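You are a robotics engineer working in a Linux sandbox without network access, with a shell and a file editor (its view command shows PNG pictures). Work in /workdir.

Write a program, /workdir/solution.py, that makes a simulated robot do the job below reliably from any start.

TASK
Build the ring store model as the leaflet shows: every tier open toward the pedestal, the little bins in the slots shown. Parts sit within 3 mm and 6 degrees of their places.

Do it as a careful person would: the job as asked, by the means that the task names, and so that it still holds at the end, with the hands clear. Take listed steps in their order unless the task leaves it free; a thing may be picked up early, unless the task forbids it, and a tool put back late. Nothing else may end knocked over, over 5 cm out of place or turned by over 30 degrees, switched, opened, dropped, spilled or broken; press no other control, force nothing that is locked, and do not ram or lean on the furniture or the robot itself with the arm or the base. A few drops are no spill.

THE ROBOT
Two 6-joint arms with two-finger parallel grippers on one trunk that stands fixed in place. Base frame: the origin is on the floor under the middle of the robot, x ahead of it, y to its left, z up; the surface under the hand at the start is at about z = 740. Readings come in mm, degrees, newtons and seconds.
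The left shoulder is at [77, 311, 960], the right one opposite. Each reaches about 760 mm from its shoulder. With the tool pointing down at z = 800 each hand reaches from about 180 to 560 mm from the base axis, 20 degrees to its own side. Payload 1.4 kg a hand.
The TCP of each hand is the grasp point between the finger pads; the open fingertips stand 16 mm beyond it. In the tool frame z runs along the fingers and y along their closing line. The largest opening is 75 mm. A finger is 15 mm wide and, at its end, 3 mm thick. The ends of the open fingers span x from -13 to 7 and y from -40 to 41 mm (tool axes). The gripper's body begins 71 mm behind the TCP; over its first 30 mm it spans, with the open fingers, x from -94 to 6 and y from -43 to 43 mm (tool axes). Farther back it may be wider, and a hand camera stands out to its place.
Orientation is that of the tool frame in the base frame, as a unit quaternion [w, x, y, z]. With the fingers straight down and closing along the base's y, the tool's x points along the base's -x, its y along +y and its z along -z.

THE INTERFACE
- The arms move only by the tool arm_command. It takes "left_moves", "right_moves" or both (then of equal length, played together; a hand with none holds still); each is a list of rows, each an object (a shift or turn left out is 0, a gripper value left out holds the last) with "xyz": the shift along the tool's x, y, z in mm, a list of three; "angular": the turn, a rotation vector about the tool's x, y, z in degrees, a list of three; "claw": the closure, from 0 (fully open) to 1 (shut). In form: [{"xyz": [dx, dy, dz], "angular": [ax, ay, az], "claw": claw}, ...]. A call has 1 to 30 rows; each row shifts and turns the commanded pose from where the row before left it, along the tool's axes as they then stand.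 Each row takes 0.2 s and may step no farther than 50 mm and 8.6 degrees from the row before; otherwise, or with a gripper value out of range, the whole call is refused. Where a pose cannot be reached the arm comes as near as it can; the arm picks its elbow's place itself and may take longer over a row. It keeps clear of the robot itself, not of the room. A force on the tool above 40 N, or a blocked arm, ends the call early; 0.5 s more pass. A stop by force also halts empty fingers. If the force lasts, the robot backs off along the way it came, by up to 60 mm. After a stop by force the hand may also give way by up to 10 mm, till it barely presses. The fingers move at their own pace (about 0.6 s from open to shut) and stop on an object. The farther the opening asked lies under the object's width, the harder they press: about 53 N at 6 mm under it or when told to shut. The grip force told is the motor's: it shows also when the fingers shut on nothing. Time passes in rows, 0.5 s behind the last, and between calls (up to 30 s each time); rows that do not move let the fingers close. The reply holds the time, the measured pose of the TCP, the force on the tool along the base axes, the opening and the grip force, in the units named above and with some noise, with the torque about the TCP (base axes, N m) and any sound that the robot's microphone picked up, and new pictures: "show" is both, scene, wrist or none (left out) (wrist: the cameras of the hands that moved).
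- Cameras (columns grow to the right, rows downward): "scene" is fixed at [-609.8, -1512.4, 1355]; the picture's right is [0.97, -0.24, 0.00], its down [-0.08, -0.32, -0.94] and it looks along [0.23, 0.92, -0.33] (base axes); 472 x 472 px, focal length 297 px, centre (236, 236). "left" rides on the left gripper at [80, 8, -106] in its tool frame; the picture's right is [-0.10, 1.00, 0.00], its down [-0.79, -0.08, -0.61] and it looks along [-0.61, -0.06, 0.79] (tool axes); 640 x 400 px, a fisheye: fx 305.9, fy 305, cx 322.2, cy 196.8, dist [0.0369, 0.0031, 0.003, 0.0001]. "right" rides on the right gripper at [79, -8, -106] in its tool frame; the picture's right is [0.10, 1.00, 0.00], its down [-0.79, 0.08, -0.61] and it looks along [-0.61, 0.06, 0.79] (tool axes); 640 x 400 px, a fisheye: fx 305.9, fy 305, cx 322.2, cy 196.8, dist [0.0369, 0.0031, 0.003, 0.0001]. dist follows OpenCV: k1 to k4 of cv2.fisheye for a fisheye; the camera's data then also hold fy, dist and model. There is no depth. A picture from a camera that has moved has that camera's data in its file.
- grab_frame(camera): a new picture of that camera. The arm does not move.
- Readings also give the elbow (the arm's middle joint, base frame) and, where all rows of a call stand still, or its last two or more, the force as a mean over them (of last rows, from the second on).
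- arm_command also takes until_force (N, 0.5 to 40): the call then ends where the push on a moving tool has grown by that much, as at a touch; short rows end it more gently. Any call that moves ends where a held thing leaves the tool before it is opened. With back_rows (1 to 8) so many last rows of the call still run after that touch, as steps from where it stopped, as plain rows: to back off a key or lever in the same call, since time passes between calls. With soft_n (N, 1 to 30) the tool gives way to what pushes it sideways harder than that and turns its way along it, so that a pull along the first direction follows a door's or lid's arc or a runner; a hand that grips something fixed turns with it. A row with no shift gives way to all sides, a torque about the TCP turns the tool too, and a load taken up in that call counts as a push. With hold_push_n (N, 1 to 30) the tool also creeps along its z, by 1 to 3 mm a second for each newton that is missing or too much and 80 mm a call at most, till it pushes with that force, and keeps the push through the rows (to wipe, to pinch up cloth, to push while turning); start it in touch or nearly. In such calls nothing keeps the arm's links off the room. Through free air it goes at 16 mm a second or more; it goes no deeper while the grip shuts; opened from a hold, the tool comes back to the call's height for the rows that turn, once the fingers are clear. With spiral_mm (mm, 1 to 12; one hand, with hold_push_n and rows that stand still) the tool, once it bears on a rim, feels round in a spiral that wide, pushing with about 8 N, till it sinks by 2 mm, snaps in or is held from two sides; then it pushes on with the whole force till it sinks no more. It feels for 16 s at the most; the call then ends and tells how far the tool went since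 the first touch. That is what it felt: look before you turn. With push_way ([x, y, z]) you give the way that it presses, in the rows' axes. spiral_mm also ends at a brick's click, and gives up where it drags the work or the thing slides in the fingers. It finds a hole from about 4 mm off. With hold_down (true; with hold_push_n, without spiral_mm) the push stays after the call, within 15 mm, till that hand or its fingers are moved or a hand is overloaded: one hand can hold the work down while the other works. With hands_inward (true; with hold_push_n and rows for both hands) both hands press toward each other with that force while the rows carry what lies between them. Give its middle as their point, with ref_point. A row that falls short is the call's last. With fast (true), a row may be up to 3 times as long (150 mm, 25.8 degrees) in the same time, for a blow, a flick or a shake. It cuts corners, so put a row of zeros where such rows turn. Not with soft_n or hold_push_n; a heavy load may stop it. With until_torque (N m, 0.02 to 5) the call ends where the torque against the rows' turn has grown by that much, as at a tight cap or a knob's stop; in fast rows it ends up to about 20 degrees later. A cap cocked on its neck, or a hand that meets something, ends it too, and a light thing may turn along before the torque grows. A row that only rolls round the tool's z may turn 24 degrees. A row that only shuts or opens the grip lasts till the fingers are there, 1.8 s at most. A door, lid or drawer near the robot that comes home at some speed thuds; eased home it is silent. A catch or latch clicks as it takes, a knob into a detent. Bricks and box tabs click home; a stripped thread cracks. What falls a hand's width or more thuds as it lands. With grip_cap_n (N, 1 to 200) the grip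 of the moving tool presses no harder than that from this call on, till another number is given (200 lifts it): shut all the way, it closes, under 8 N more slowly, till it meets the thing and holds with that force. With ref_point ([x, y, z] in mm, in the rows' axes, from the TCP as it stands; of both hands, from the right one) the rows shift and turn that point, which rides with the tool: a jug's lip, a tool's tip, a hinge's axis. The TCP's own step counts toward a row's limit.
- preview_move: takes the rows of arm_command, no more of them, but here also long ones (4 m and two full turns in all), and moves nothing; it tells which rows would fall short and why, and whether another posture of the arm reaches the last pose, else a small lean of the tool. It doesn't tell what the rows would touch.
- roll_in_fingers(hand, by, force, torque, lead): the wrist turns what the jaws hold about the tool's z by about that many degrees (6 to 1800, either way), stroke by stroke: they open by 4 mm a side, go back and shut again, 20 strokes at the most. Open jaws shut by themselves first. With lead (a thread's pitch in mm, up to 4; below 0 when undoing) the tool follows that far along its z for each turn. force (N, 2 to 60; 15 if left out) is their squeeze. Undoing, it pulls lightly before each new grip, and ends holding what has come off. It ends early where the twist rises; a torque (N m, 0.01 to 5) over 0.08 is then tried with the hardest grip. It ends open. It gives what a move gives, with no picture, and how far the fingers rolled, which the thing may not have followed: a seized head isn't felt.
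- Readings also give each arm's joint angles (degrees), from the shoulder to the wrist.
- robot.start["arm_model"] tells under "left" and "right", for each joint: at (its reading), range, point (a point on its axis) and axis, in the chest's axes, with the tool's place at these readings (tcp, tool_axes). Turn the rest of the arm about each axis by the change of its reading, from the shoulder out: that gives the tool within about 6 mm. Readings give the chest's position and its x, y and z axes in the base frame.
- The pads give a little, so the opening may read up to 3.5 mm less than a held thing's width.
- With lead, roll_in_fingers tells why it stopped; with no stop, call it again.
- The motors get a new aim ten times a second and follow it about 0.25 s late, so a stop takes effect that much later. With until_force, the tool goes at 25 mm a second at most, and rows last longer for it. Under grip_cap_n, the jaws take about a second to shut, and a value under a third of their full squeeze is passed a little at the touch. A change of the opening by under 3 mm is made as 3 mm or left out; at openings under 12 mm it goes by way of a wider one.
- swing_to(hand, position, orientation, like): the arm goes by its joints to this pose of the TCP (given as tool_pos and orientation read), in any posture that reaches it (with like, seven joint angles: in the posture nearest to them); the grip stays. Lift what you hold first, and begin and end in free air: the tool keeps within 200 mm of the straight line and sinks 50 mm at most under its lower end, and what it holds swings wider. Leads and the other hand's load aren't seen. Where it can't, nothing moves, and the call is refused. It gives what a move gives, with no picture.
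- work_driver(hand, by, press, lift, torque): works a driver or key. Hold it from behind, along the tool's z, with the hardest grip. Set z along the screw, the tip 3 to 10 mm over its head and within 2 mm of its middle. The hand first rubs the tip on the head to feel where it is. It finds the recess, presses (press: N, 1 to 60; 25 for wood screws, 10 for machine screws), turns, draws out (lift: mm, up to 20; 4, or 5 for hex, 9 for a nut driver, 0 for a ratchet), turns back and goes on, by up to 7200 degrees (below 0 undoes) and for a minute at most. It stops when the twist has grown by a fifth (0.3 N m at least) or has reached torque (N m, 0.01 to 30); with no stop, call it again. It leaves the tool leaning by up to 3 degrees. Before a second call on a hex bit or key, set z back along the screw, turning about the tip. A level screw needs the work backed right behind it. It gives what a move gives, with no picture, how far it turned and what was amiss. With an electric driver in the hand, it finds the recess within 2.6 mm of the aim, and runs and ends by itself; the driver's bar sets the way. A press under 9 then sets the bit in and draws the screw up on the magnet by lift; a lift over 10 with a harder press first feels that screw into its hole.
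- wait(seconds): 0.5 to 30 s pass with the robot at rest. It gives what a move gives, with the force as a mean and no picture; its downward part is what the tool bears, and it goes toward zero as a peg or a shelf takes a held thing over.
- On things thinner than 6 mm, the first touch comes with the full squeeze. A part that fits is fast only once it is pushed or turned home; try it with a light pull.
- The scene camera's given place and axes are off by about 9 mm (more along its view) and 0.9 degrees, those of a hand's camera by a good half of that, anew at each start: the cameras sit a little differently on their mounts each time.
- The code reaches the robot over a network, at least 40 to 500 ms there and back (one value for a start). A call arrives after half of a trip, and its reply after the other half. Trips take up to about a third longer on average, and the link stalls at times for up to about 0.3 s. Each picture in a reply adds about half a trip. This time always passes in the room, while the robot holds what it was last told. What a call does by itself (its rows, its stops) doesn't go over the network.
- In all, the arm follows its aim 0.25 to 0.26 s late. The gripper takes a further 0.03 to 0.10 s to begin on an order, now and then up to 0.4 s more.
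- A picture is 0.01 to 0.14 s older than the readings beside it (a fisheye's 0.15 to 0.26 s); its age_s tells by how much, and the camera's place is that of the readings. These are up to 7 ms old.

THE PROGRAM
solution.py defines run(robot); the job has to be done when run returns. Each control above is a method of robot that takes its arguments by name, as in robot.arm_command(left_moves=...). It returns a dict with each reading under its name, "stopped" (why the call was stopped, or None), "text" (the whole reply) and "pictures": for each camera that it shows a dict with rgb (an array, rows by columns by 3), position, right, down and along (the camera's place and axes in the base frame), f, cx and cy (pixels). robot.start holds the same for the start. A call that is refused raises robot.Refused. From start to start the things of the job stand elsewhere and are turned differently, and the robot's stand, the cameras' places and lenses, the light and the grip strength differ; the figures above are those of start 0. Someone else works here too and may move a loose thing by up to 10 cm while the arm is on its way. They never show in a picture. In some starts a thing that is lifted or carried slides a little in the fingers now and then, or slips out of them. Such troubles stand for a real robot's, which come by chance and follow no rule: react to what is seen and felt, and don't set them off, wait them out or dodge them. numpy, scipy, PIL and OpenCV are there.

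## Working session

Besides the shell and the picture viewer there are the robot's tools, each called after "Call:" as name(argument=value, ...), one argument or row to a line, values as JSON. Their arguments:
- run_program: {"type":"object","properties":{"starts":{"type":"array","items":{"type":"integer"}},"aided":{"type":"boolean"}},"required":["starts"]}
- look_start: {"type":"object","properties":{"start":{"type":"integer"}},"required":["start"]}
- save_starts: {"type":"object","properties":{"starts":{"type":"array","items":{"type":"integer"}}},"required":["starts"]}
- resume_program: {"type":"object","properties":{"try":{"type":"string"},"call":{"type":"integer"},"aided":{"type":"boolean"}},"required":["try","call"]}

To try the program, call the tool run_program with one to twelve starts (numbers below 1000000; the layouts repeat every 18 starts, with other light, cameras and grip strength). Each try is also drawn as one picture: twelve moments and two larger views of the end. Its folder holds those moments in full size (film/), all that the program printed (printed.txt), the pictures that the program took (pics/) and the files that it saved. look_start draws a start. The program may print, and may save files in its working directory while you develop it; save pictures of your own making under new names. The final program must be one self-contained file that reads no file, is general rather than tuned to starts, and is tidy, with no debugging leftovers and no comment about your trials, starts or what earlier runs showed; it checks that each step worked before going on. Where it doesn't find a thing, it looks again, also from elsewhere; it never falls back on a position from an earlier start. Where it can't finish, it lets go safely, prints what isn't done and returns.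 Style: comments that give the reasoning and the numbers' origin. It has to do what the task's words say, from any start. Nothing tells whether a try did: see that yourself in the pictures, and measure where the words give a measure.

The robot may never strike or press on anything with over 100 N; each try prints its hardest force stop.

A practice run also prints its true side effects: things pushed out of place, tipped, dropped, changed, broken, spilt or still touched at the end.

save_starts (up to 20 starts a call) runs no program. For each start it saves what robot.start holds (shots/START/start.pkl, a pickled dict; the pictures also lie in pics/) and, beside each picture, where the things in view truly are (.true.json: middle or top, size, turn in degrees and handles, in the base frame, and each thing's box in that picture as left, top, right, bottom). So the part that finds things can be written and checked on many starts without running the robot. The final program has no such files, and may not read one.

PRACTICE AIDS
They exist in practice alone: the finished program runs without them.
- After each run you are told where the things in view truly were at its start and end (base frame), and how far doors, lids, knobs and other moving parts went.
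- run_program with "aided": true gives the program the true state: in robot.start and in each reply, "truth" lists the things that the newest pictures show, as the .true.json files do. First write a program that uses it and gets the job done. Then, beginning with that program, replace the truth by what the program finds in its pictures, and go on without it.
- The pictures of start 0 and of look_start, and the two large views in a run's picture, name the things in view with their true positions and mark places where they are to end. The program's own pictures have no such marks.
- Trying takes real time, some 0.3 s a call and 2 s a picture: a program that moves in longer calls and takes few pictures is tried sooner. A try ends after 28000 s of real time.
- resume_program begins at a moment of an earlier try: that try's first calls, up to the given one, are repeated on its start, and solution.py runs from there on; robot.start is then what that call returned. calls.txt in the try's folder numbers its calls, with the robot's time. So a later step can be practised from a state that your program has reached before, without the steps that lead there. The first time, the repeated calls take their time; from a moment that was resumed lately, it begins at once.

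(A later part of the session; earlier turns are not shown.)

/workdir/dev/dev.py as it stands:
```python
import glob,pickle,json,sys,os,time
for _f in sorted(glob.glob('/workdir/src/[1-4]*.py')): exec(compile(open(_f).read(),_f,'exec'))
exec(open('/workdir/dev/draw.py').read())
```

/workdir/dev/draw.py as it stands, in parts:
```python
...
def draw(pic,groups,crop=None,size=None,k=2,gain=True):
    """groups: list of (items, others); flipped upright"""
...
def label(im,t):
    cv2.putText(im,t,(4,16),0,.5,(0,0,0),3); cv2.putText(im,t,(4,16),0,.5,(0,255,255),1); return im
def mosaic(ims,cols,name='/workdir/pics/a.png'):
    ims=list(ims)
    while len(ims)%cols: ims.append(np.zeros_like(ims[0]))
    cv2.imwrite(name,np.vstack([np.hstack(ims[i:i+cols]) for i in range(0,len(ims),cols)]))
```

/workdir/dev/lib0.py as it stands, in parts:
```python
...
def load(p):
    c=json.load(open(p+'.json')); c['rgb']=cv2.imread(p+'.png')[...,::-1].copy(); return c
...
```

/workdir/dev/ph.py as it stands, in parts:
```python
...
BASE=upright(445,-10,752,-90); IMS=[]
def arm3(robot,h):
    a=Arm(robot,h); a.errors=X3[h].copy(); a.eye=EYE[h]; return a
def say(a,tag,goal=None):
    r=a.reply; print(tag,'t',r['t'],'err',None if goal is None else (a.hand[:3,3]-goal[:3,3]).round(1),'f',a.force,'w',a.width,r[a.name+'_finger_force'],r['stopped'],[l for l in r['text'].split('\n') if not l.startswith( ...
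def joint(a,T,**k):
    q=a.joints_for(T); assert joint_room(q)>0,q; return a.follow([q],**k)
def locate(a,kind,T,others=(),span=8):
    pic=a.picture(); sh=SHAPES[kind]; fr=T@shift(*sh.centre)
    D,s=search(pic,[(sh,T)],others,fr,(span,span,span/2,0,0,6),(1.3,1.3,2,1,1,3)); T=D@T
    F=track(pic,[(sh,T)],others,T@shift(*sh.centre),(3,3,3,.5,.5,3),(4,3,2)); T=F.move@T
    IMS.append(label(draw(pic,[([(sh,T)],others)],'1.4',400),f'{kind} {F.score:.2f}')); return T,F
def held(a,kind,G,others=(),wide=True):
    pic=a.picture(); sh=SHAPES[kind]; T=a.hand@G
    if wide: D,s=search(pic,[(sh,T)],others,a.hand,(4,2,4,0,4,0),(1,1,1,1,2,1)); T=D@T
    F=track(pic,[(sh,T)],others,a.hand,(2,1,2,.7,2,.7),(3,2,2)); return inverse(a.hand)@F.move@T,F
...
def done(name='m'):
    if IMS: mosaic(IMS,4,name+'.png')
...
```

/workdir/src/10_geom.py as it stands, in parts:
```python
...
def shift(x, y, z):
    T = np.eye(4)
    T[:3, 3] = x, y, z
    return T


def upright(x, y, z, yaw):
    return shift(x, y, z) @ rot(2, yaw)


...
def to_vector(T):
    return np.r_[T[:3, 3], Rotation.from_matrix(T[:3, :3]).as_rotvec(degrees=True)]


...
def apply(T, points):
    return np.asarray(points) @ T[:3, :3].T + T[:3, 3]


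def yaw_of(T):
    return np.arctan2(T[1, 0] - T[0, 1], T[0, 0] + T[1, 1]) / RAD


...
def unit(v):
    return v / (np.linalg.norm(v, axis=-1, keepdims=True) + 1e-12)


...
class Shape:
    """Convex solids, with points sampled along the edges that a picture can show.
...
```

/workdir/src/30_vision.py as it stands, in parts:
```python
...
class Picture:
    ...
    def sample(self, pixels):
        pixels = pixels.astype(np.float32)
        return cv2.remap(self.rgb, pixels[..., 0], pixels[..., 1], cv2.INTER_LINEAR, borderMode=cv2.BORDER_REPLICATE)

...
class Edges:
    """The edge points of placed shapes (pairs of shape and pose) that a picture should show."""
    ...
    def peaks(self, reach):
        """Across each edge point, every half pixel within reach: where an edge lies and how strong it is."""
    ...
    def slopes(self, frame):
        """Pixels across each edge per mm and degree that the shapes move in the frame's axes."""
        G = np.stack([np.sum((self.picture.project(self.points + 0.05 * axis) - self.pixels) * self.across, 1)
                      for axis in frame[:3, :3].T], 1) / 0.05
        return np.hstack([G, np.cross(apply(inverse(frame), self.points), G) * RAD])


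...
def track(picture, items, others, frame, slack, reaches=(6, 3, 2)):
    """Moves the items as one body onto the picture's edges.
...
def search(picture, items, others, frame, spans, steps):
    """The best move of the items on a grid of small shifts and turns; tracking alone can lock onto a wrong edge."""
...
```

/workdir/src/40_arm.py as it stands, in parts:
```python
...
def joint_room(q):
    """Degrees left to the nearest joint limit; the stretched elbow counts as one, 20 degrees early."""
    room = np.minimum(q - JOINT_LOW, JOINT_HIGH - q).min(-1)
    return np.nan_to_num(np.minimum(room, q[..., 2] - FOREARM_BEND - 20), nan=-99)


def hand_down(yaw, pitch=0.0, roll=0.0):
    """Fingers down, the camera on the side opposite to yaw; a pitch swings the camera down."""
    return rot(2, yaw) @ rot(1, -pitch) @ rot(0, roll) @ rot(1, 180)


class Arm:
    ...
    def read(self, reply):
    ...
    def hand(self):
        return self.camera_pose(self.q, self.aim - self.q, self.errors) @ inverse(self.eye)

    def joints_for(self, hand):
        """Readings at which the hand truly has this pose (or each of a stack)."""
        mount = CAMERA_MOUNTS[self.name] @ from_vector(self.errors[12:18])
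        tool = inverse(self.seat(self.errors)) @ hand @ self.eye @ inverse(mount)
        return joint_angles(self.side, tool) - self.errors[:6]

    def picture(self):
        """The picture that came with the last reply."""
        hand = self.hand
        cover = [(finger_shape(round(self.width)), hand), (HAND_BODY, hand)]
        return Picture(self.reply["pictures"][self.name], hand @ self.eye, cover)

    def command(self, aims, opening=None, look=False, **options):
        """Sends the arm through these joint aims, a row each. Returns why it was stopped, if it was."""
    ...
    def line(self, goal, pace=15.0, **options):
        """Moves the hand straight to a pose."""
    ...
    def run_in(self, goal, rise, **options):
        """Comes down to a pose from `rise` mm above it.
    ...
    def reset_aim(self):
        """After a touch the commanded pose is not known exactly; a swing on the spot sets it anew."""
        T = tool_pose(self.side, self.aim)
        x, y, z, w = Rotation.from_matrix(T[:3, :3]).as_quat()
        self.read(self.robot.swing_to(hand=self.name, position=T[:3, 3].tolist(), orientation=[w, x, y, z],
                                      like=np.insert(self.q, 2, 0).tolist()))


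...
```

Call:
resume_program(
  try="014_start3",
  call=16,
)

```text
start 3: the program ran to its end; ended at 241 s after 70 calls; force stops 0; side effects: rm tier12 is still touched; picture: runs/017_start3/film.png
truly, at the start (base frame, mm): model base middle [445.0, -10.0, 751.0], turned -90.0 degrees; rack tier middle [274.0, 192.0, 762.0], turned -3.0 degrees; rack tier middle [277.0, 62.0, 762.0], turned -81.0 degrees; rack tier middle [289.0, 434.0, 762.0], turned 105.0 degrees; model bin middle [275.0, -49.0, 755.0], turned 60.0 degrees; model bin middle [598.0, -246.0, 755.0], turned -18.0 degrees; rack tier middle [305.0, 305.0, 762.0], turned 178.0 degrees; rack tier middle [365.0, 198.0, 762.0], turned 144.0 degrees; rack tier middle [372.0, 407.0, 762.0], turned -5.0 degrees; model bin middle [295.0, -347.0, 755.0], turned 83.0 degrees; model bin middle [441.0, -361.0, 755.0], turned 70.0 degrees; rack tier middle [685.0, 313.0, 762.0], turned 143.0 degrees; rack tier middle [467.0, 280.0, 762.0], turned 65.0 degrees; rack tier middle [471.0, 431.0, 762.0], turned 53.0 degrees; model bin middle [365.0, -230.0, 755.0], turned 61.0 degrees; model bin middle [595.0, -163.0, 755.0], turned -166.0 degrees
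truly, at the end (base frame, mm): model base middle [445.0, -10.0, 751.0], turned -90.0 degrees; rack tier middle [274.0, 192.0, 762.0], turned -3.0 degrees; rack tier middle [277.0, 62.0, 762.0], turned -81.0 degrees; model bin middle [275.0, -49.0, 755.0], turned 60.0 degrees; model bin middle [598.0, -246.0, 755.0], turned -18.0 degrees; rack tier middle [305.0, 305.0, 762.0], turned 178.0 degrees; rack tier middle [365.0, 198.0, 762.0], turned 144.0 degrees; rack tier middle [485.0, 71.0, 795.0], turned -55.0 degrees; model bin middle [295.0, -347.0, 755.0], turned 83.0 degrees; model bin middle [441.0, -361.0, 755.0], turned 70.0 degrees; rack tier middle [685.0, 313.0, 762.0], turned 143.0 degrees; rack tier middle [467.0, 280.0, 762.0], turned 65.0 degrees; rack tier middle [471.0, 431.0, 762.0], turned 53.0 degrees; model bin middle [365.0, -230.0, 755.0], turned 61.0 degrees; model bin middle [595.0, -163.0, 755.0], turned -166.0 degrees; model bin middle [527.0, -383.0, 755.0], turned -92.0 degrees
] stopped in row 11  97.2
    [ 0.11 -0.41  1.63] [ 0.39  0.71 10.01] [ 0.4   1.13  0.97 -1.11  0.72  0.68]
    [ 0.34 -0.45 -0.9 ] [0.34 1.83 7.18] [ 0.38  0.98  1.08 -1.1   0.83  0.73]
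    [-0.2   0.34  0.64] [-0.27  2.5   8.23] [ 0.34  1.21  0.75 -0.87  0.57  0.61]
(0, 2) [-0.27  2.5   8.23] -> [ 0.34  0.49  0.78 -0.13 -0.06 -0.32] [-0.9  0.3  2. ] stopped in row 12  117.8
    [-0.39  0.05 -0.55] [-0.82 -2.16  7.39] [ 0.37  1.19  0.66 -0.81  0.61  0.6 ]
    [-0.94  1.51 -0.45] [-0.2  -0.91  7.5 ] [ 0.55  1.15  0.63 -0.74  0.77  0.75]
    [ 0.42 -0.7   1.16] [-0.01 -2.77  9.14] [ 0.5   1.45  0.33 -0.55  0.83  0.74]
(0, -2) [-0.01 -2.77  9.14] -> [-1.43 -1.69  5.37  0.25  0.42  0.3 ] [-3.4  2.6 -0.9] stopped in row 11  138.2
    [ 0.75 -1.   -1.82] [ 3.51 -1.65  6.13] [ 0.37  1.1   0.57 -0.59  0.7   0.68]
    [-0.   -1.01  1.62] [ 2.96 -0.48  9.72] [ 0.28  1.24  0.7  -0.98  0.6   0.46]
    [ 0.12  0.94 -0.69] [3.15 0.44 7.17] [ 0.36  1.25  0.5  -0.63  0.68  0.44]
(3, 0) [3.15 0.44 7.17] -> [ 2.09 -0.23  8.34 -0.21  0.15  0.02] [-1.2  0.1 -0.4] stopped in row 1 ( 154.9
    [ 0.3  -1.35 -1.28] [-2.91 -1.13  6.81] [ 0.21  1.01  0.68 -0.76  0.5   0.37]
    [-0.17  1.29  0.02] [-2.88  1.01  8.26] [ 0.32  0.93  0.82 -0.76  0.6   0.62]
    [-0.7   0.49  0.77] [-3.38 -0.23  8.5 ] [ 0.46  0.95  1.01 -1.06  0.86  0.77]
(-3, 0) [-3.38 -0.23  8.5 ] -> [-3.37 -0.57  5.63  0.21 -0.05  0.27] [-3.8  2.9  0.4] stopped in row 11  175.3
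    [ 0.26 -0.84  1.07] [0.74 0.41 8.88] [ 0.35  1.28  0.59 -0.87  0.67  0.39]
    [ 0.81 -0.6  -0.64] [0.39 2.54 7.44] [ 0.27  1.13  0.73 -0.81  0.68  0.6 ]
    [-1.22  1.23 -0.21] [-0.97  3.61  7.61] [ 0.42  1.29  0.35 -0.57  0.75  0.52]
(0, 3) [-0.97  3.61  7.61] -> [ 0.33  0.52  0.76  0.25  0.2  -0.24] [ 1.  -0.9  1. ] stopped in row 12  196.2
    [ 0.04  0.03 -0.15] [ 0.31 -4.22  8.07] [ 0.41  1.22  0.46 -0.65  0.72  0.5 ]
    [-0.41  0.71 -0.12] [-0.43 -2.6   7.92] [ 0.5   1.14  0.61 -0.76  0.79  0.61]
    [ 0.27 -0.33  0.86] [ 0.32 -3.06  8.72] [ 0.43  1.31  0.45 -0.66  0.67  0.69]
(0, -3) [ 0.32 -3.06  8.72] -> [-0.07 -3.01  5.63  0.15 -0.06  0.11] [-4.5  3.6 -1.1] stopped in row 10  216.6
    [ 1.43 -0.56  0.74] [ 1.44 -1.26  8.91] [ 0.35  1.08  1.08 -1.11  0.7   0.6 ]
    [-0.95 -0.7  -0.32] [-0.8  -0.78  7.57] [ 0.39  1.34  0.53 -0.81  0.89  0.58]
    [ 0.22  0.78 -0.8 ] [0.48 0.78 7.25] [ 0.43  0.95  1.1  -1.15  0.86  0.61]
(0, 0) [0.48 0.78 7.25] -> [ 0.01  0.18  0.59  0.32 -0.17 -0.08] [-0.4  1.   0.7] stopped in row 11  237.2
```

```bash
cd /workdir
cat > solution.py <<'E'
exec(open('/workdir/dev/ph.py').read())
def run(robot):
    a=arm3(robot,'right'); l=arm3(robot,'left')
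    joint(l,shift(280,400,980)@hand_down(0,10))
    T=upright(441,-361,740,70-180)
    tip=lambda x:shift(x,0,-16)
    tests=[('inner30',shift(0,3,14)@hand_down(90,30)@tip(1),6,40),('inner0',shift(0,-5,14)@hand_down(90,0)@tip(1),6,40),('innerL',shift(0,0,16)@hand_down(180,20)@tip(1),22,60),
           ('front',shift(0,-24,14)@hand_down(90,38)@tip(1),55,0),('long',shift(0,0,23)@hand_down(180,20)@tip(1),72,0)]
    for name,G,w0,w1 in tests:
        if joint_room(a.joints_for(T@G))<5: T=T@rot(2,180)
        joint(a,shift(0,0,120)@T@G,opening=w0); a.reset_aim()
        a.run_in(shift(0,0,35)@T@G,40,look=True); T,F=locate(a,'bin',T,span=10); IMS.pop(); print(name,to_vector(T),F.score)
        T=upright(*T[:3,3],yaw_of(T))
        a.run_in(T@G,30); say(a,'down',T@G)
        a.command([a.aim],opening=w1); say(a,'grip')
        a.line(shift(0,0,40)@T@G,10,look=True); say(a,'up'); H,F=held(a,'bin',inverse(G)); print(' held',to_vector(G@H),F.score)
        IMS.append(label(draw(a.picture(),[([(SHAPES['bin'],a.hand@H)],())],'1.6',400),name))
        a.line(shift(0,80,150)@T@G@rot(2,20),40); a.line(shift(0,0,40)@T@G,40,look=True); H,F=held(a,'bin',H); print(' held',to_vector(G@H),F.score,a.width)
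        a.run_in(shift(0,0,-1)@T@inverse(H),25); a.command([a.aim],opening=w0); a.line(shift(0,0,50)@T@G,10,look=True)
        T2,F=locate(a,'bin',T); print(' after',to_vector(inverse(T)@T2)); T=upright(*T2[:3,3],yaw_of(T2)); a.line(shift(0,0,120)@T@G,30)
    done()
E
```

```text
(no output)
```

Call:
run_program(
  starts=[3],
)

```text
start 3: the program ran to its end; ended at 197 s after 61 calls; force stops 0; side effects: rm bin12 broken; picture: runs/018_start3/film.png
truly, at the start (base frame, mm): model base middle [445.0, -10.0, 751.0], turned -90.0 degrees; rack tier middle [274.0, 192.0, 762.0], turned -3.0 degrees; rack tier middle [277.0, 62.0, 762.0], turned -81.0 degrees; rack tier middle [289.0, 434.0, 762.0], turned 105.0 degrees; model bin middle [275.0, -49.0, 755.0], turned 60.0 degrees; model bin middle [598.0, -246.0, 755.0], turned -18.0 degrees; rack tier middle [305.0, 305.0, 762.0], turned 178.0 degrees; rack tier middle [365.0, 198.0, 762.0], turned 144.0 degrees; rack tier middle [372.0, 407.0, 762.0], turned -5.0 degrees; model bin middle [295.0, -347.0, 755.0], turned 83.0 degrees; model bin middle [441.0, -361.0, 755.0], turned 70.0 degrees; rack tier middle [685.0, 313.0, 762.0], turned 143.0 degrees; rack tier middle [467.0, 280.0, 762.0], turned 65.0 degrees; rack tier middle [471.0, 431.0, 762.0], turned 53.0 degrees; model bin middle [365.0, -230.0, 755.0], turned 61.0 degrees; model bin middle [595.0, -163.0, 755.0], turned -166.0 degrees
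truly, at the end (base frame, mm): model base middle [445.0, -10.0, 751.0], turned -90.0 degrees; rack tier middle [274.0, 192.0, 762.0], turned -3.0 degrees; rack tier middle [277.0, 62.0, 762.0], turned -81.0 degrees; rack tier middle [289.0, 434.0, 762.0], turned 105.0 degrees; model bin middle [275.0, -49.0, 755.0], turned 60.0 degrees; model bin middle [598.0, -246.0, 755.0], turned -18.0 degrees; rack tier middle [305.0, 305.0, 762.0], turned 178.0 degrees; rack tier middle [365.0, 198.0, 762.0], turned 144.0 degrees; rack tier middle [372.0, 407.0, 762.0], turned -5.0 degrees; model bin middle [295.0, -347.0, 755.0], turned 83.0 degrees; model bin middle [4400.0, 349.0, -59985.0], turned 65.0 degrees; rack tier middle [685.0, 313.0, 762.0], turned 143.0 degrees; rack tier middle [467.0, 280.0, 762.0], turned 65.0 degrees; rack tier middle [471.0, 431.0, 762.0], turned 53.0 degrees; model bin middle [365.0, -230.0, 755.0], turned 61.0 degrees; model bin middle [595.0, -163.0, 755.0], turned -166.0 degrees
inner30 [ 432.1  -361.4   742.95   -0.38    0.66 -110.75] 0.7529083031409888
down t 16.2 err [-3.   1.  -2.7] f [ 1.  -1.3  3.3] w 5.2 0.0 None []
grip t 22.2 err None f [-1.3 -0.1  2.9] w 16.7 0.0 None []
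up t 25.5 err None f [-1.  -0.1 -4.5] w 16.7 0.1 None []
 held [ 0.16  2.44  1.09 -1.71 -0.42  0.21] 0.6526852266517794
 held [ 0.25  2.38  0.85 -1.59 -0.72  0.37] 0.6726962920685411 16.9
 after [ 1.58 -2.09  1.29 -0.6  -0.07  0.07]
inner0 [ 429.83 -362.09  747.68   -0.24   -0.02 -110.27] 0.7865603623884805
down t 56.3 err [-0.   0.8 -1. ] f [ 0.7 -0.6  2.5] w 5.9 0.0 None []
grip t 62.3 err None f [ 2.7 -1.6  3.2] w 20.3 0.0 None []
up t 64.7 err None f [-0.8  1.2 -3.4] w 20.3 0.1 None []
 held [ 0.05  0.53  0.55 -0.67 -0.17 -0.11] 0.6960890973395641
 held [ 0.13  0.54  0.48 -0.51 -0.31 -0.21] 0.6980470556051447 20.3
 after [ 0.74 -1.48  0.95 -0.12 -0.1  -0.25]
innerL [ 435.98 -367.82  743.08    0.25    0.22 -111.  ] 0.7756200231334812
down t 93.5 err [-2.1 -0.2 -0.9] f [-0.3 -0.7  3.4] w 22.1 0.1 None []
grip t 99.5 err None f [-2.3 -0.4  3.4] w 37.4 0.2 None []
up t 101.8 err None f [ 0.2 -0.6 -4. ] w 37.4 0.1 None []
 held [ 1.88  0.31  1.04  0.22 -0.19  0.91] 0.6244426601393841
 held [ 2.26  0.3   1.    0.28 -1.47  1.39] 0.6593409067802651 37.4
 after [ 1.73 -2.92  0.1   0.06  0.23 -2.53]
front [ 423.14 -361.52  741.6    -0.41    0.66 -113.52] 0.7268214124961644
down t 133.1 err [-5.6  2.1 -3.8] f [ 0.1 -0.6  3.1] w 54.5 0.1 None []
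grip t 134.7 err None f [-0.9 -1.   3.7] w 0.0 36.9 None []
up t 138.1 err None f [-0.6  1.3 -4.8] w 0.0 36.7 None []
 held [-2.31  0.62 -5.4  -1.34  0.19  0.03] 0.1694344610096389
 held [ -2.84  -8.92  -6.95 -10.31   0.56  -0.28] 0.29880002407487094 0.0
 after [ 0.66  1.95  0.65 -0.73  0.06 -0.3 ]
long [ 434.1  -368.53  742.98    0.19    0.14 -113.8 ] 0.772277354577664
down t 174.6 err [-1.4  2.2 -2.3] f [ 0.  -0.9  2.7] w 72.0 0.1 None []
grip t 176.2 err None f [-0.5  0.4  1.3] w 0.0 29.6 None ['heard: crash']
up t 178.7 err None f [ 0.7  0.6 -2.5] w 0.0 29.2 None []
 held [-0.25  0.14 -2.95  0.43 -4.48  0.03] 0.17778979756980562
 held [-2.57 -0.79 -5.08  0.76 -8.99  0.52] 0.17598130018523903 0.0
 after [-2.43  5.82  0.9  -0.31  0.   -8.  ]
```

View /workdir/runs/018_start3/m.png

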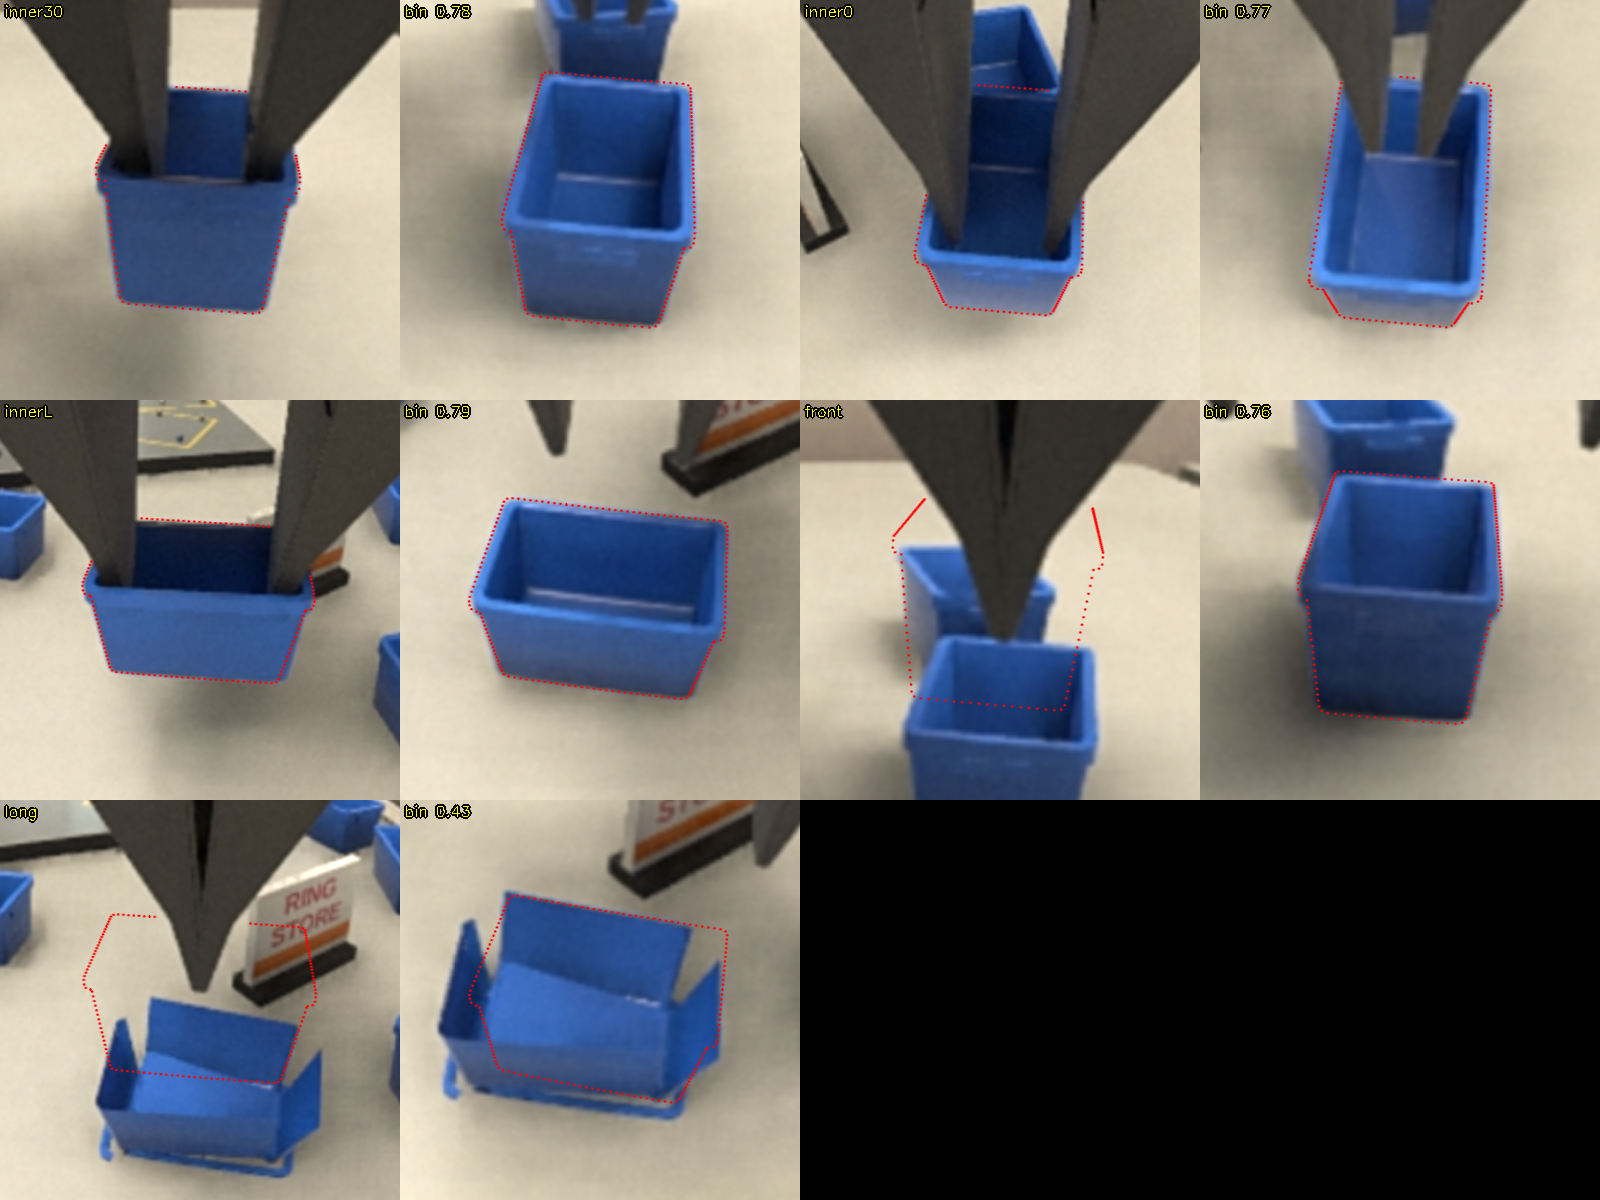

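```bash
cd /workdir
cat > dev/old.py <<'E'
exec(open('/workdir/dev/ph.py').read())
class Fake:
    def __init__(s,r): s.start=r
def oldlog(f):
    sys.path.insert(0,'/workdir/dev'); import lib0; out=[]
    for e in pickle.load(open(f'/workdir/dev/{f}.pkl','rb')):
        if e['pic'] is None: continue
        h=e['h']; r=dict(e['r']); r['pictures']={h:e['pic']}; a=arm3(Fake(r),h); a.aim=lib0.ik(h,e['cp'],e['cR']); e['arm']=a; e['pic']=a.picture(); out.append(e)
    return out
E
cat > /tmp/t.py <<'E'
exec(open('/workdir/dev/old.py').read())
L=[e for e in oldlog('log6') if e['tag']=='pose']; R={}
things=[('tier',upright(277,62,738,-81)@shift(0,5.5,0)),('tier',upright(365,198,738,144)@shift(0,5.5,0)),('bin',upright(275,-49,738,60)),('bin',upright(595,-163,738,-166)),('bin',upright(365,-230,738,61))]
for e in L:
    p=e['pic']; F=track(p,[(SHAPES['base'],BASE)],(),BASE,(5,5,5,1,1,1)); p.pose=inverse(F.move)@p.pose; p.cover=[(s,inverse(F.move)@T) for s,T in p.cover]
    for i,(k,T) in enumerate(things):
        sh=SHAPES[k]; it=[(sh,T)]; D,s=search(p,it,(),T,(4,4,0,0,0,0),(1,1,1,1,1,1)); T=D@T; G=track(p,[(sh,T)],(),T,(8,8,8,.2,.2,2),(4,3,2,2)); d=np.linalg.norm(p.pose[:3,3]-T[:3,3])
        if G.score>.6 and G.count>(300 if k=='tier' else 80) and d<330:
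            T=G.move@T; R.setdefault(i,[]).append((p,T)); print(i,k,e['h'],round(d),to_vector(T)[:3],round(G.score,2),G.count)
for i,v in R.items():
    sh=SHAPES[things[i][0]]; A=0;b=0
    for p,T in v:
        c=apply(T,sh.centre); e=p.pose[:3,3]; d=unit(c-e); M=np.eye(3)-np.outer(d,d); A=A+M; b=b+M@e
    c=np.linalg.solve(A,b); print(i,'tri',c-[0,0,sh.centre[2]],'scale',np.array([np.linalg.norm(c-p.pose[:3,3])/np.linalg.norm(apply(T,sh.centre)-p.pose[:3,3]) for p,T in v]).round(3))
E
python /tmp/t.py
```

```text
1 tier left 323 [361.17 193.36 738.58] 0.77 781
0 tier left 329 [282.77  62.36 737.38] 0.76 828
0 tier left 211 [283.27  62.27 736.87] 0.74 349
2 bin left 262 [274.54 -43.45 744.87] 0.71 152
0 tier left 266 [283.14  62.3  737.27] 0.77 713
2 bin left 322 [278.09 -42.69 745.6 ] 0.84 153
0 tier left 321 [282.5   62.5  737.72] 0.76 800
0 tier left 298 [283.18  63.22 737.78] 0.79 757
0 tier left 306 [282.86  62.68 737.83] 0.76 814
2 bin left 288 [275.48 -43.71 743.56] 0.77 124
0 tier left 298 [283.04  63.22 738.02] 0.74 522
1 tier left 316 [361.65 193.73 737.14] 0.79 760
0 tier left 309 [282.73  61.29 736.41] 0.79 585
0 tier left 245 [283.03  61.95 737.22] 0.78 817
2 bin left 330 [277.13 -41.74 742.8 ] 0.82 163
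2 bin left 298 [278.23 -43.73 745.79] 0.83 154
2 bin left 304 [269.05 -44.91 728.44] 0.64 106
2 bin right 302 [276.55 -51.85 745.13] 0.77 82
0 tier right 293 [282.95  63.23 737.77] 0.74 884
2 bin right 261 [277.85 -50.73 748.1 ] 0.61 142
0 tier right 272 [282.79  62.8  738.5 ] 0.77 831
2 bin right 318 [276.9  -45.75 747.03] 0.83 147
1 tier right 318 [361.62 194.04 737.5 ] 0.79 430
0 tier right 292 [282.91  63.22 737.95] 0.77 846
2 bin right 251 [275.47 -44.5  746.13] 0.81 151
0 tier right 316 [282.66  63.18 736.8 ] 0.67 533
2 bin right 299 [277.87 -49.24 750.06] 0.82 122
2 bin right 291 [278.71 -57.66 745.72] 0.81 152
3 bin right 305 [ 586.85 -165.99  745.  ] 0.82 155
2 bin right 301 [281.15 -56.33 749.59] 0.81 147
1 tier right 269 [362.09 193.72 737.32] 0.76 779
2 bin right 263 [269.92 -41.2  746.01] 0.79 88
1 tier right 330 [361.7  193.67 738.26] 0.81 581
2 bin right 330 [278.8  -49.7  748.88] 0.75 149
0 tier right 315 [282.84  62.83 738.41] 0.75 831
2 bin right 271 [281.99 -53.57 749.39] 0.8 153
0 tier right 320 [282.78  63.24 737.79] 0.75 833
1 tri [364.64 198.05 738.46] scale [1.   0.99 1.   0.99 1.  ]
0 tri [277.33  61.9  738.23] scale [1.   0.99 1.   1.   1.   1.   1.   0.99 0.99 1.   1.   1.   0.99 1.   1.  ]
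2 tri [274.47 -49.14 738.13] scale [1.04 1.03 1.03 1.03 1.04 0.96 1.03 1.04 1.03 1.04 1.05 1.04 1.05 1.05 1.04 1.06]
3 tri [ 370.05 -239.83  923.4 ] scale [0.02]
```

```bash
cd /workdir; cat > /tmp/t.py <<'E'
exec(open('/workdir/dev/old.py').read())
from scipy.optimize import least_squares
L=[e for e in oldlog('log6') if e['tag']=='pose']; sh=SHAPES['bin']; ims=[]
T=upright(274.7,-49.1,738.2,60); res=[]
for e in L:
    p=e['pic']; F=track(p,[(SHAPES['base'],BASE)],(),BASE,(5,5,5,1,1,1)); p.pose=inverse(F.move)@p.pose; p.cover=[(s,inverse(F.move)@T_) for s,T_ in p.cover]
    E=Edges(p,[(sh,T)])
    if len(E)>140 and np.linalg.norm(p.pose[:3,3]-T[:3,3])<330:
        w,s=E.peaks(3); o=w[np.arange(len(E)),s.argmax(1)]; z=E.points[:,2]-738.2
        print(e['h'],[np.median(o[m]).round(2) if m.any() else None for m in (z<1,(z>3)&(z<26),z>29.5)]); ims.append(draw(p,[([(sh,T)],())],'1.1',400))
mosaic(ims[:4]+ims[-4:],4)
E
python /tmp/t.py
```

```text
left [np.float64(0.72), np.float64(1.18), np.float64(1.24)]
left [np.float64(0.39), np.float64(1.39), np.float64(0.94)]
left [np.float64(0.2), np.float64(1.24), np.float64(0.61)]
left [np.float64(0.82), np.float64(1.71), np.float64(0.95)]
right [np.float64(1.13), np.float64(1.72), np.float64(0.56)]
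right [np.float64(1.49), np.float64(2.08), np.float64(1.21)]
right [np.float64(1.7), np.float64(1.73), np.float64(0.77)]
right [np.float64(1.73), np.float64(0.85), np.float64(0.9)]
right [np.float64(-0.57), np.float64(0.07), np.float64(2.09)]
right [np.float64(1.95), np.float64(1.11), np.float64(1.69)]
```

View /workdir/pics/a.png

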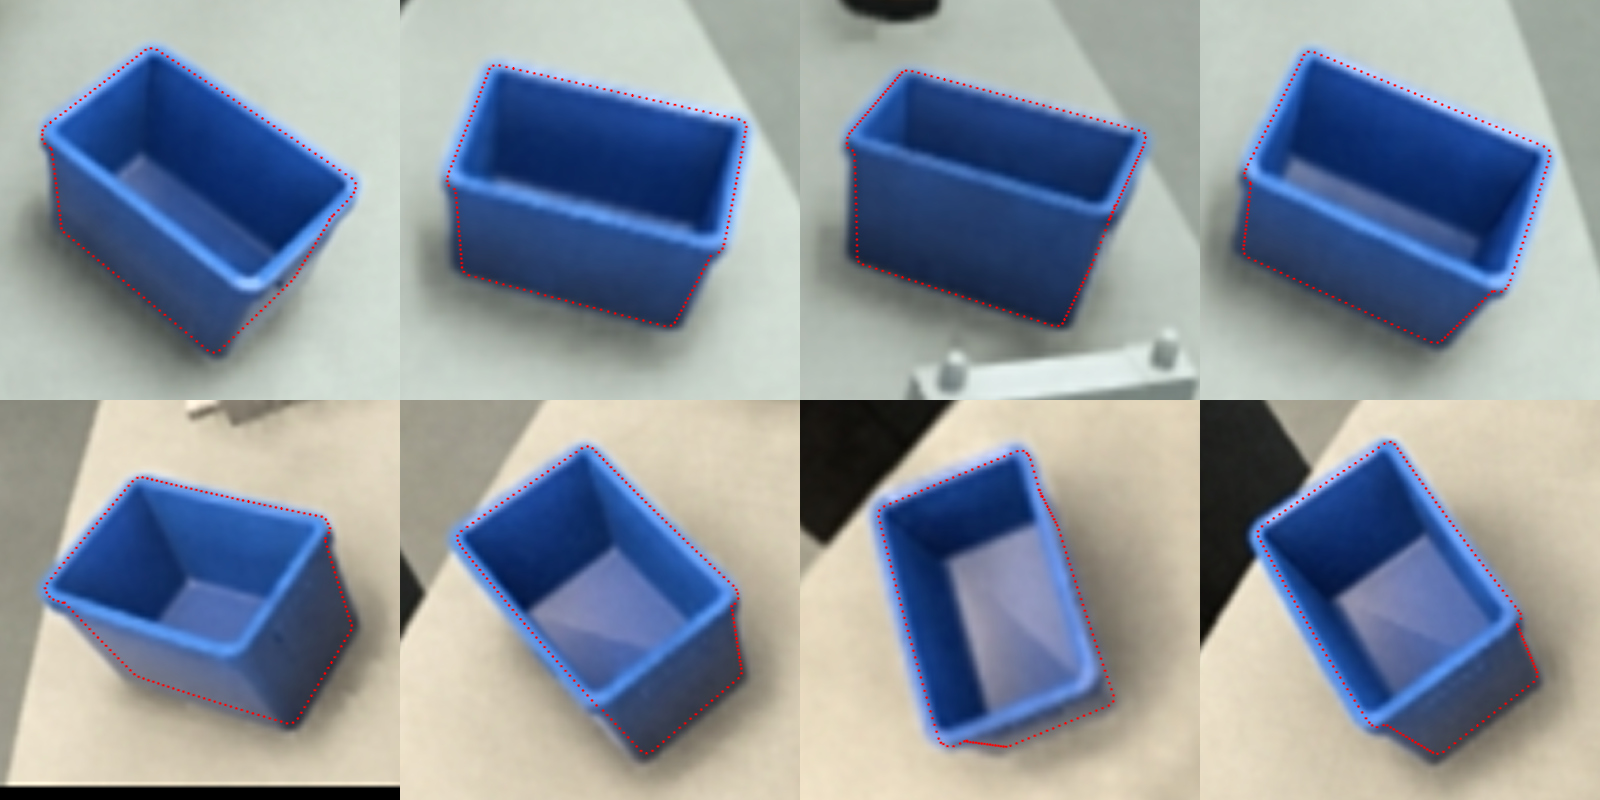

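```bash
cd /workdir; cat > /tmp/t.py <<'E'
exec(open('/workdir/dev/old.py').read())
L=[e for e in oldlog('log6') if e['tag']=='pose']; sh=SHAPES['bin']; T=upright(274.7,-49.1,738.2,60); P={}
o=np.arange(-5,5.1,1)
for e in L:
    p=e['pic']; F=track(p,[(SHAPES['base'],BASE)],(),BASE,(5,5,5,1,1,1)); p.pose=inverse(F.move)@p.pose; p.cover=[(s,inverse(F.move)@T_) for s,T_ in p.cover]
    E=Edges(p,[(sh,T)])
    if len(E)>140 and np.linalg.norm(p.pose[:3,3]-T[:3,3])<330:
        pr=p.sample(E.pixels[:,None]+o[None,:,None]*E.across[:,None]); z=E.points[:,2]-738.2
        for k,m in (('bot',z<1),('side',(z>3)&(z<26)),('top',z>29.5)): P.setdefault((e['h'],k),[]).append(pr[m&(pr[:,-1,0]>80)])
np.set_printoptions(precision=0)
for k,v in P.items():
    m=np.vstack(v).mean(0); print(k); print(' R',m[:,0],'\n G',m[:,1],'\n B',m[:,2],'\n dBR',np.diff(m[:,0]-m[:,2]),' dY',np.diff(m@[.3,.59,.11]))
E
python /tmp/t.py
```

```text
('left', 'bot')
 R [ 41.  40.  39.  39.  42.  53.  75.  93. 101. 105. 110.] 
 G [ 61.  59.  56.  55.  56.  65.  85. 100. 107. 111. 116.] 
 B [ 98.  94.  89.  86.  82.  84.  94. 102. 104. 106. 110.] 
 dBR [ 3.  3.  4.  6. 10. 12. 10.  6.  3.  1.]  dY [-2. -2. -1.  1.  9. 19. 15.  7.  4.  5.]
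('left', 'side')
 R [ 44.  46.  48.  48.  49.  55.  76. 112. 141. 152. 155.] 
 G [ 74.  76.  77.  76.  74.  76.  92. 125. 150. 160. 163.] 
 B [126. 128. 127. 123. 118. 112. 118. 136. 151. 154. 155.] 
 dBR [ 1.  2.  4.  7. 11. 16. 18. 14.  8.  3.]  dY [ 2.  1. -1. -1.  2. 17. 32. 25.  9.  3.]
('left', 'top')
 R [ 25.  26.  29.  49.  88. 124. 151. 171. 180. 182. 182.] 
 G [ 62.  64.  70.  92. 131. 162. 179. 189. 192. 191. 191.] 
 B [129. 133. 142. 164. 200. 217. 213. 202. 190. 184. 182.] 
 dBR [-4. -5. -3.  4. 19. 31. 32. 20.  8.  2.]  dY [ 2.  5. 21. 39. 31. 18. 11.  3. -0. -1.]
('right', 'bot')
 R [ 65.  61.  63.  65.  66.  69.  77.  89. 100. 107. 112.] 
 G [ 77.  72.  72.  73.  72.  73.  77.  87.  96. 101. 106.] 
 B [105.  98.  96.  94.  89.  84.  82.  86.  89.  91.  94.] 
 dBR [3. 4. 5. 6. 8. 9. 9. 7. 4. 2.]  dY [-5.  1.  1. -1.  1.  5. 10.  9.  5.  4.]
('right', 'side')
 R [ 61.  62.  64.  67.  68.  73.  86. 108. 129. 139. 144.] 
 G [ 82.  82.  82.  82.  81.  82.  90. 108. 125. 133. 136.] 
 B [121. 120. 118. 115. 109. 103. 103. 111. 119. 122. 122.] 
 dBR [ 3.  4.  5.  7. 10. 13. 15. 13.  8.  4.]  dY [ 0.  1.  0. -1.  1.  9. 18. 18.  8.  3.]
('right', 'top')
 R [ 23.  25.  32.  52.  81. 111. 137. 157. 170. 175. 176.] 
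 G [ 55.  59.  67.  88. 114. 137. 152. 162. 167. 168. 167.] 
 B [111. 117. 128. 149. 172. 185. 182. 171. 160. 153. 150.] 
 dBR [-4. -3. -1.  5. 17. 29. 32. 23. 12.  4.]  dY [ 3.  8. 20. 27. 24. 16. 10.  6.  1. -0.]
```

```bash
cd /workdir; cat > /tmp/t.py <<'E'
exec(open('/workdir/dev/old.py').read())
from scipy.spatial import cKDTree
def build(p):
    def rounded(a,b,z): return [[i*x,k*y,z] for i in(-1,1) for k in(-1,1) for x,y in((a,b-p['c']),(a-p['c'],b))]
    return Shape([np.array(rounded(p['a0'],p['b0'],0)+rounded(p['a1'],p['b1'],p['h']-p['rh'])),np.array(rounded(p['a2'],p['b2'],p['h']-p['rh'])+rounded(p['a2'],p['b2'],p['h']))],spacing=1.5,blue=True)
par=dict(a0=14.5,b0=23.4,a1=17.2,b1=26.6,a2=18.2,b2=27.7,h=30.3,rh=2.5,c=1.2)
obs=[]
for e in [e for e in oldlog('log6') if e['tag']=='pose']:
    p=e['pic']; F=track(p,[(SHAPES['base'],BASE)],(),BASE,(5,5,5,1,1,1)); p.pose=inverse(F.move)@p.pose; p.cover=[(s,inverse(F.move)@T_) for s,T_ in p.cover]
    T=upright(274.7,-49.1,738.2,60)
    if len(Edges(p,[(SHAPES['bin'],T)]))>120 and np.linalg.norm(p.pose[:3,3]-T[:3,3])<330: obs.append([p,T,(.4,.4,.3,.1,.1,.3)])
n6=len(obs)
for e in oldlog('log8'):
    if e['tag']=='bin':
        p=e['pic']; T=upright(295,-347,738,83); D,s=search(p,[(build(par),T)],(),T,(10,10,6,0,0,0),(1,1,2,1,1,1)); obs.append([p,D@T,(8,8,8,.4,.4,2)])
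for it in range(6):
    sh=build(par); free=list(par); D=[]
    for j in free:
        s2=build({**par,j:par[j]+.02}); _,n=cKDTree(np.hstack([s2.points,s2.normals1+s2.normals2])).query(np.hstack([sh.points,sh.normals1+sh.normals2]))
        d=s2.points[n]-sh.points; d-=sh.tangents*np.sum(d*sh.tangents,1,keepdims=True); d/=.02; d[np.linalg.norm(d,axis=1)>8]=0; D.append(d)
    D=np.array(D); H=np.eye(len(free))*3; g=np.zeros(len(free)); Ts=[]
    for p,T,sl in obs:
        F=track(p,[(sh,T)],(),T,sl,(4,3)); T=F.move@T; Ts.append(T); E=Edges(p,[(sh,T)]); i=cKDTree(sh.points).query(apply(inverse(T),E.points))[1]
        wh,wo=E.peaks(3); r=wh[np.arange(len(E)),wo.argmax(1)]; w=wo.max(1)*np.exp(-.5*(r/1.5)**2); J=E.slopes(T); K=np.einsum('knj,nj->nk',D[:,i],J[:,:3])
        Hp=(J.T*w)@J+np.diag(3/np.array(sl)**2); C=(J.T*w)@K
        if sl[0]<1: H+=(K.T*w)@K; g+=(K.T*w)@(r+J@to_vector(inverse(obs[0][1])@T))
        else: H+=(K.T*w)@K-C.T@np.linalg.solve(Hp,C); g+=(K.T*w)@r
    for j,v in zip(free,np.linalg.solve(H,g)): par[j]+=v
    print({k:round(float(v),1) for k,v in par.items()})
print(np.array([to_vector(T) for T in Ts[n6:]]))
A=0;b=0
for (p,_,_),T in zip(obs[n6:],Ts[n6:]):
    c=apply(T,sh.centre); e=p.pose[:3,3]; d=unit(c-e); M=np.eye(3)-np.outer(d,d); A=A+M; b=b+M@e
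print(np.linalg.solve(A,b)-[0,0,sh.centre[2]])
mosaic([draw(p,[([(sh,T)],())],'1.1',400) for (p,_,_),T in list(zip(obs,Ts))[n6-2:]],4)
E
python /tmp/t.py
```

```text
{'a0': 14.6, 'b0': 23.9, 'a1': 17.8, 'b1': 27.0, 'a2': 18.5, 'b2': 27.9, 'h': 30.2, 'rh': 2.1, 'c': 1.9}
{'a0': 14.7, 'b0': 24.1, 'a1': 18.0, 'b1': 27.2, 'a2': 18.6, 'b2': 28.0, 'h': 30.2, 'rh': 1.8, 'c': 2.2}
{'a0': 14.7, 'b0': 24.1, 'a1': 18.0, 'b1': 27.2, 'a2': 18.6, 'b2': 28.0, 'h': 30.2, 'rh': 1.8, 'c': 2.3}
{'a0': 14.7, 'b0': 24.2, 'a1': 18.0, 'b1': 27.3, 'a2': 18.6, 'b2': 28.0, 'h': 30.2, 'rh': 1.7, 'c': 2.3}
{'a0': 14.7, 'b0': 24.2, 'a1': 18.0, 'b1': 27.3, 'a2': 18.6, 'b2': 28.0, 'h': 30.2, 'rh': 1.7, 'c': 2.3}
{'a0': 14.7, 'b0': 24.2, 'a1': 18.0, 'b1': 27.3, 'a2': 18.6, 'b2': 28.0, 'h': 30.2, 'rh': 1.6, 'c': 2.3}
[[ 292.09 -344.55  737.63    0.13    0.19   82.45]
 [ 289.65 -344.89  739.18    0.44   -0.21   82.45]
 [ 291.23 -348.38  738.43    0.15    0.2    82.29]
 [ 292.73 -349.44  738.38   -0.06    0.29   82.25]
 [ 293.37 -349.44  739.46   -0.      0.01   82.37]
 [ 296.25 -348.21  738.39   -0.14   -0.02   82.37]]
[ 292.75 -347.73  736.76]
```

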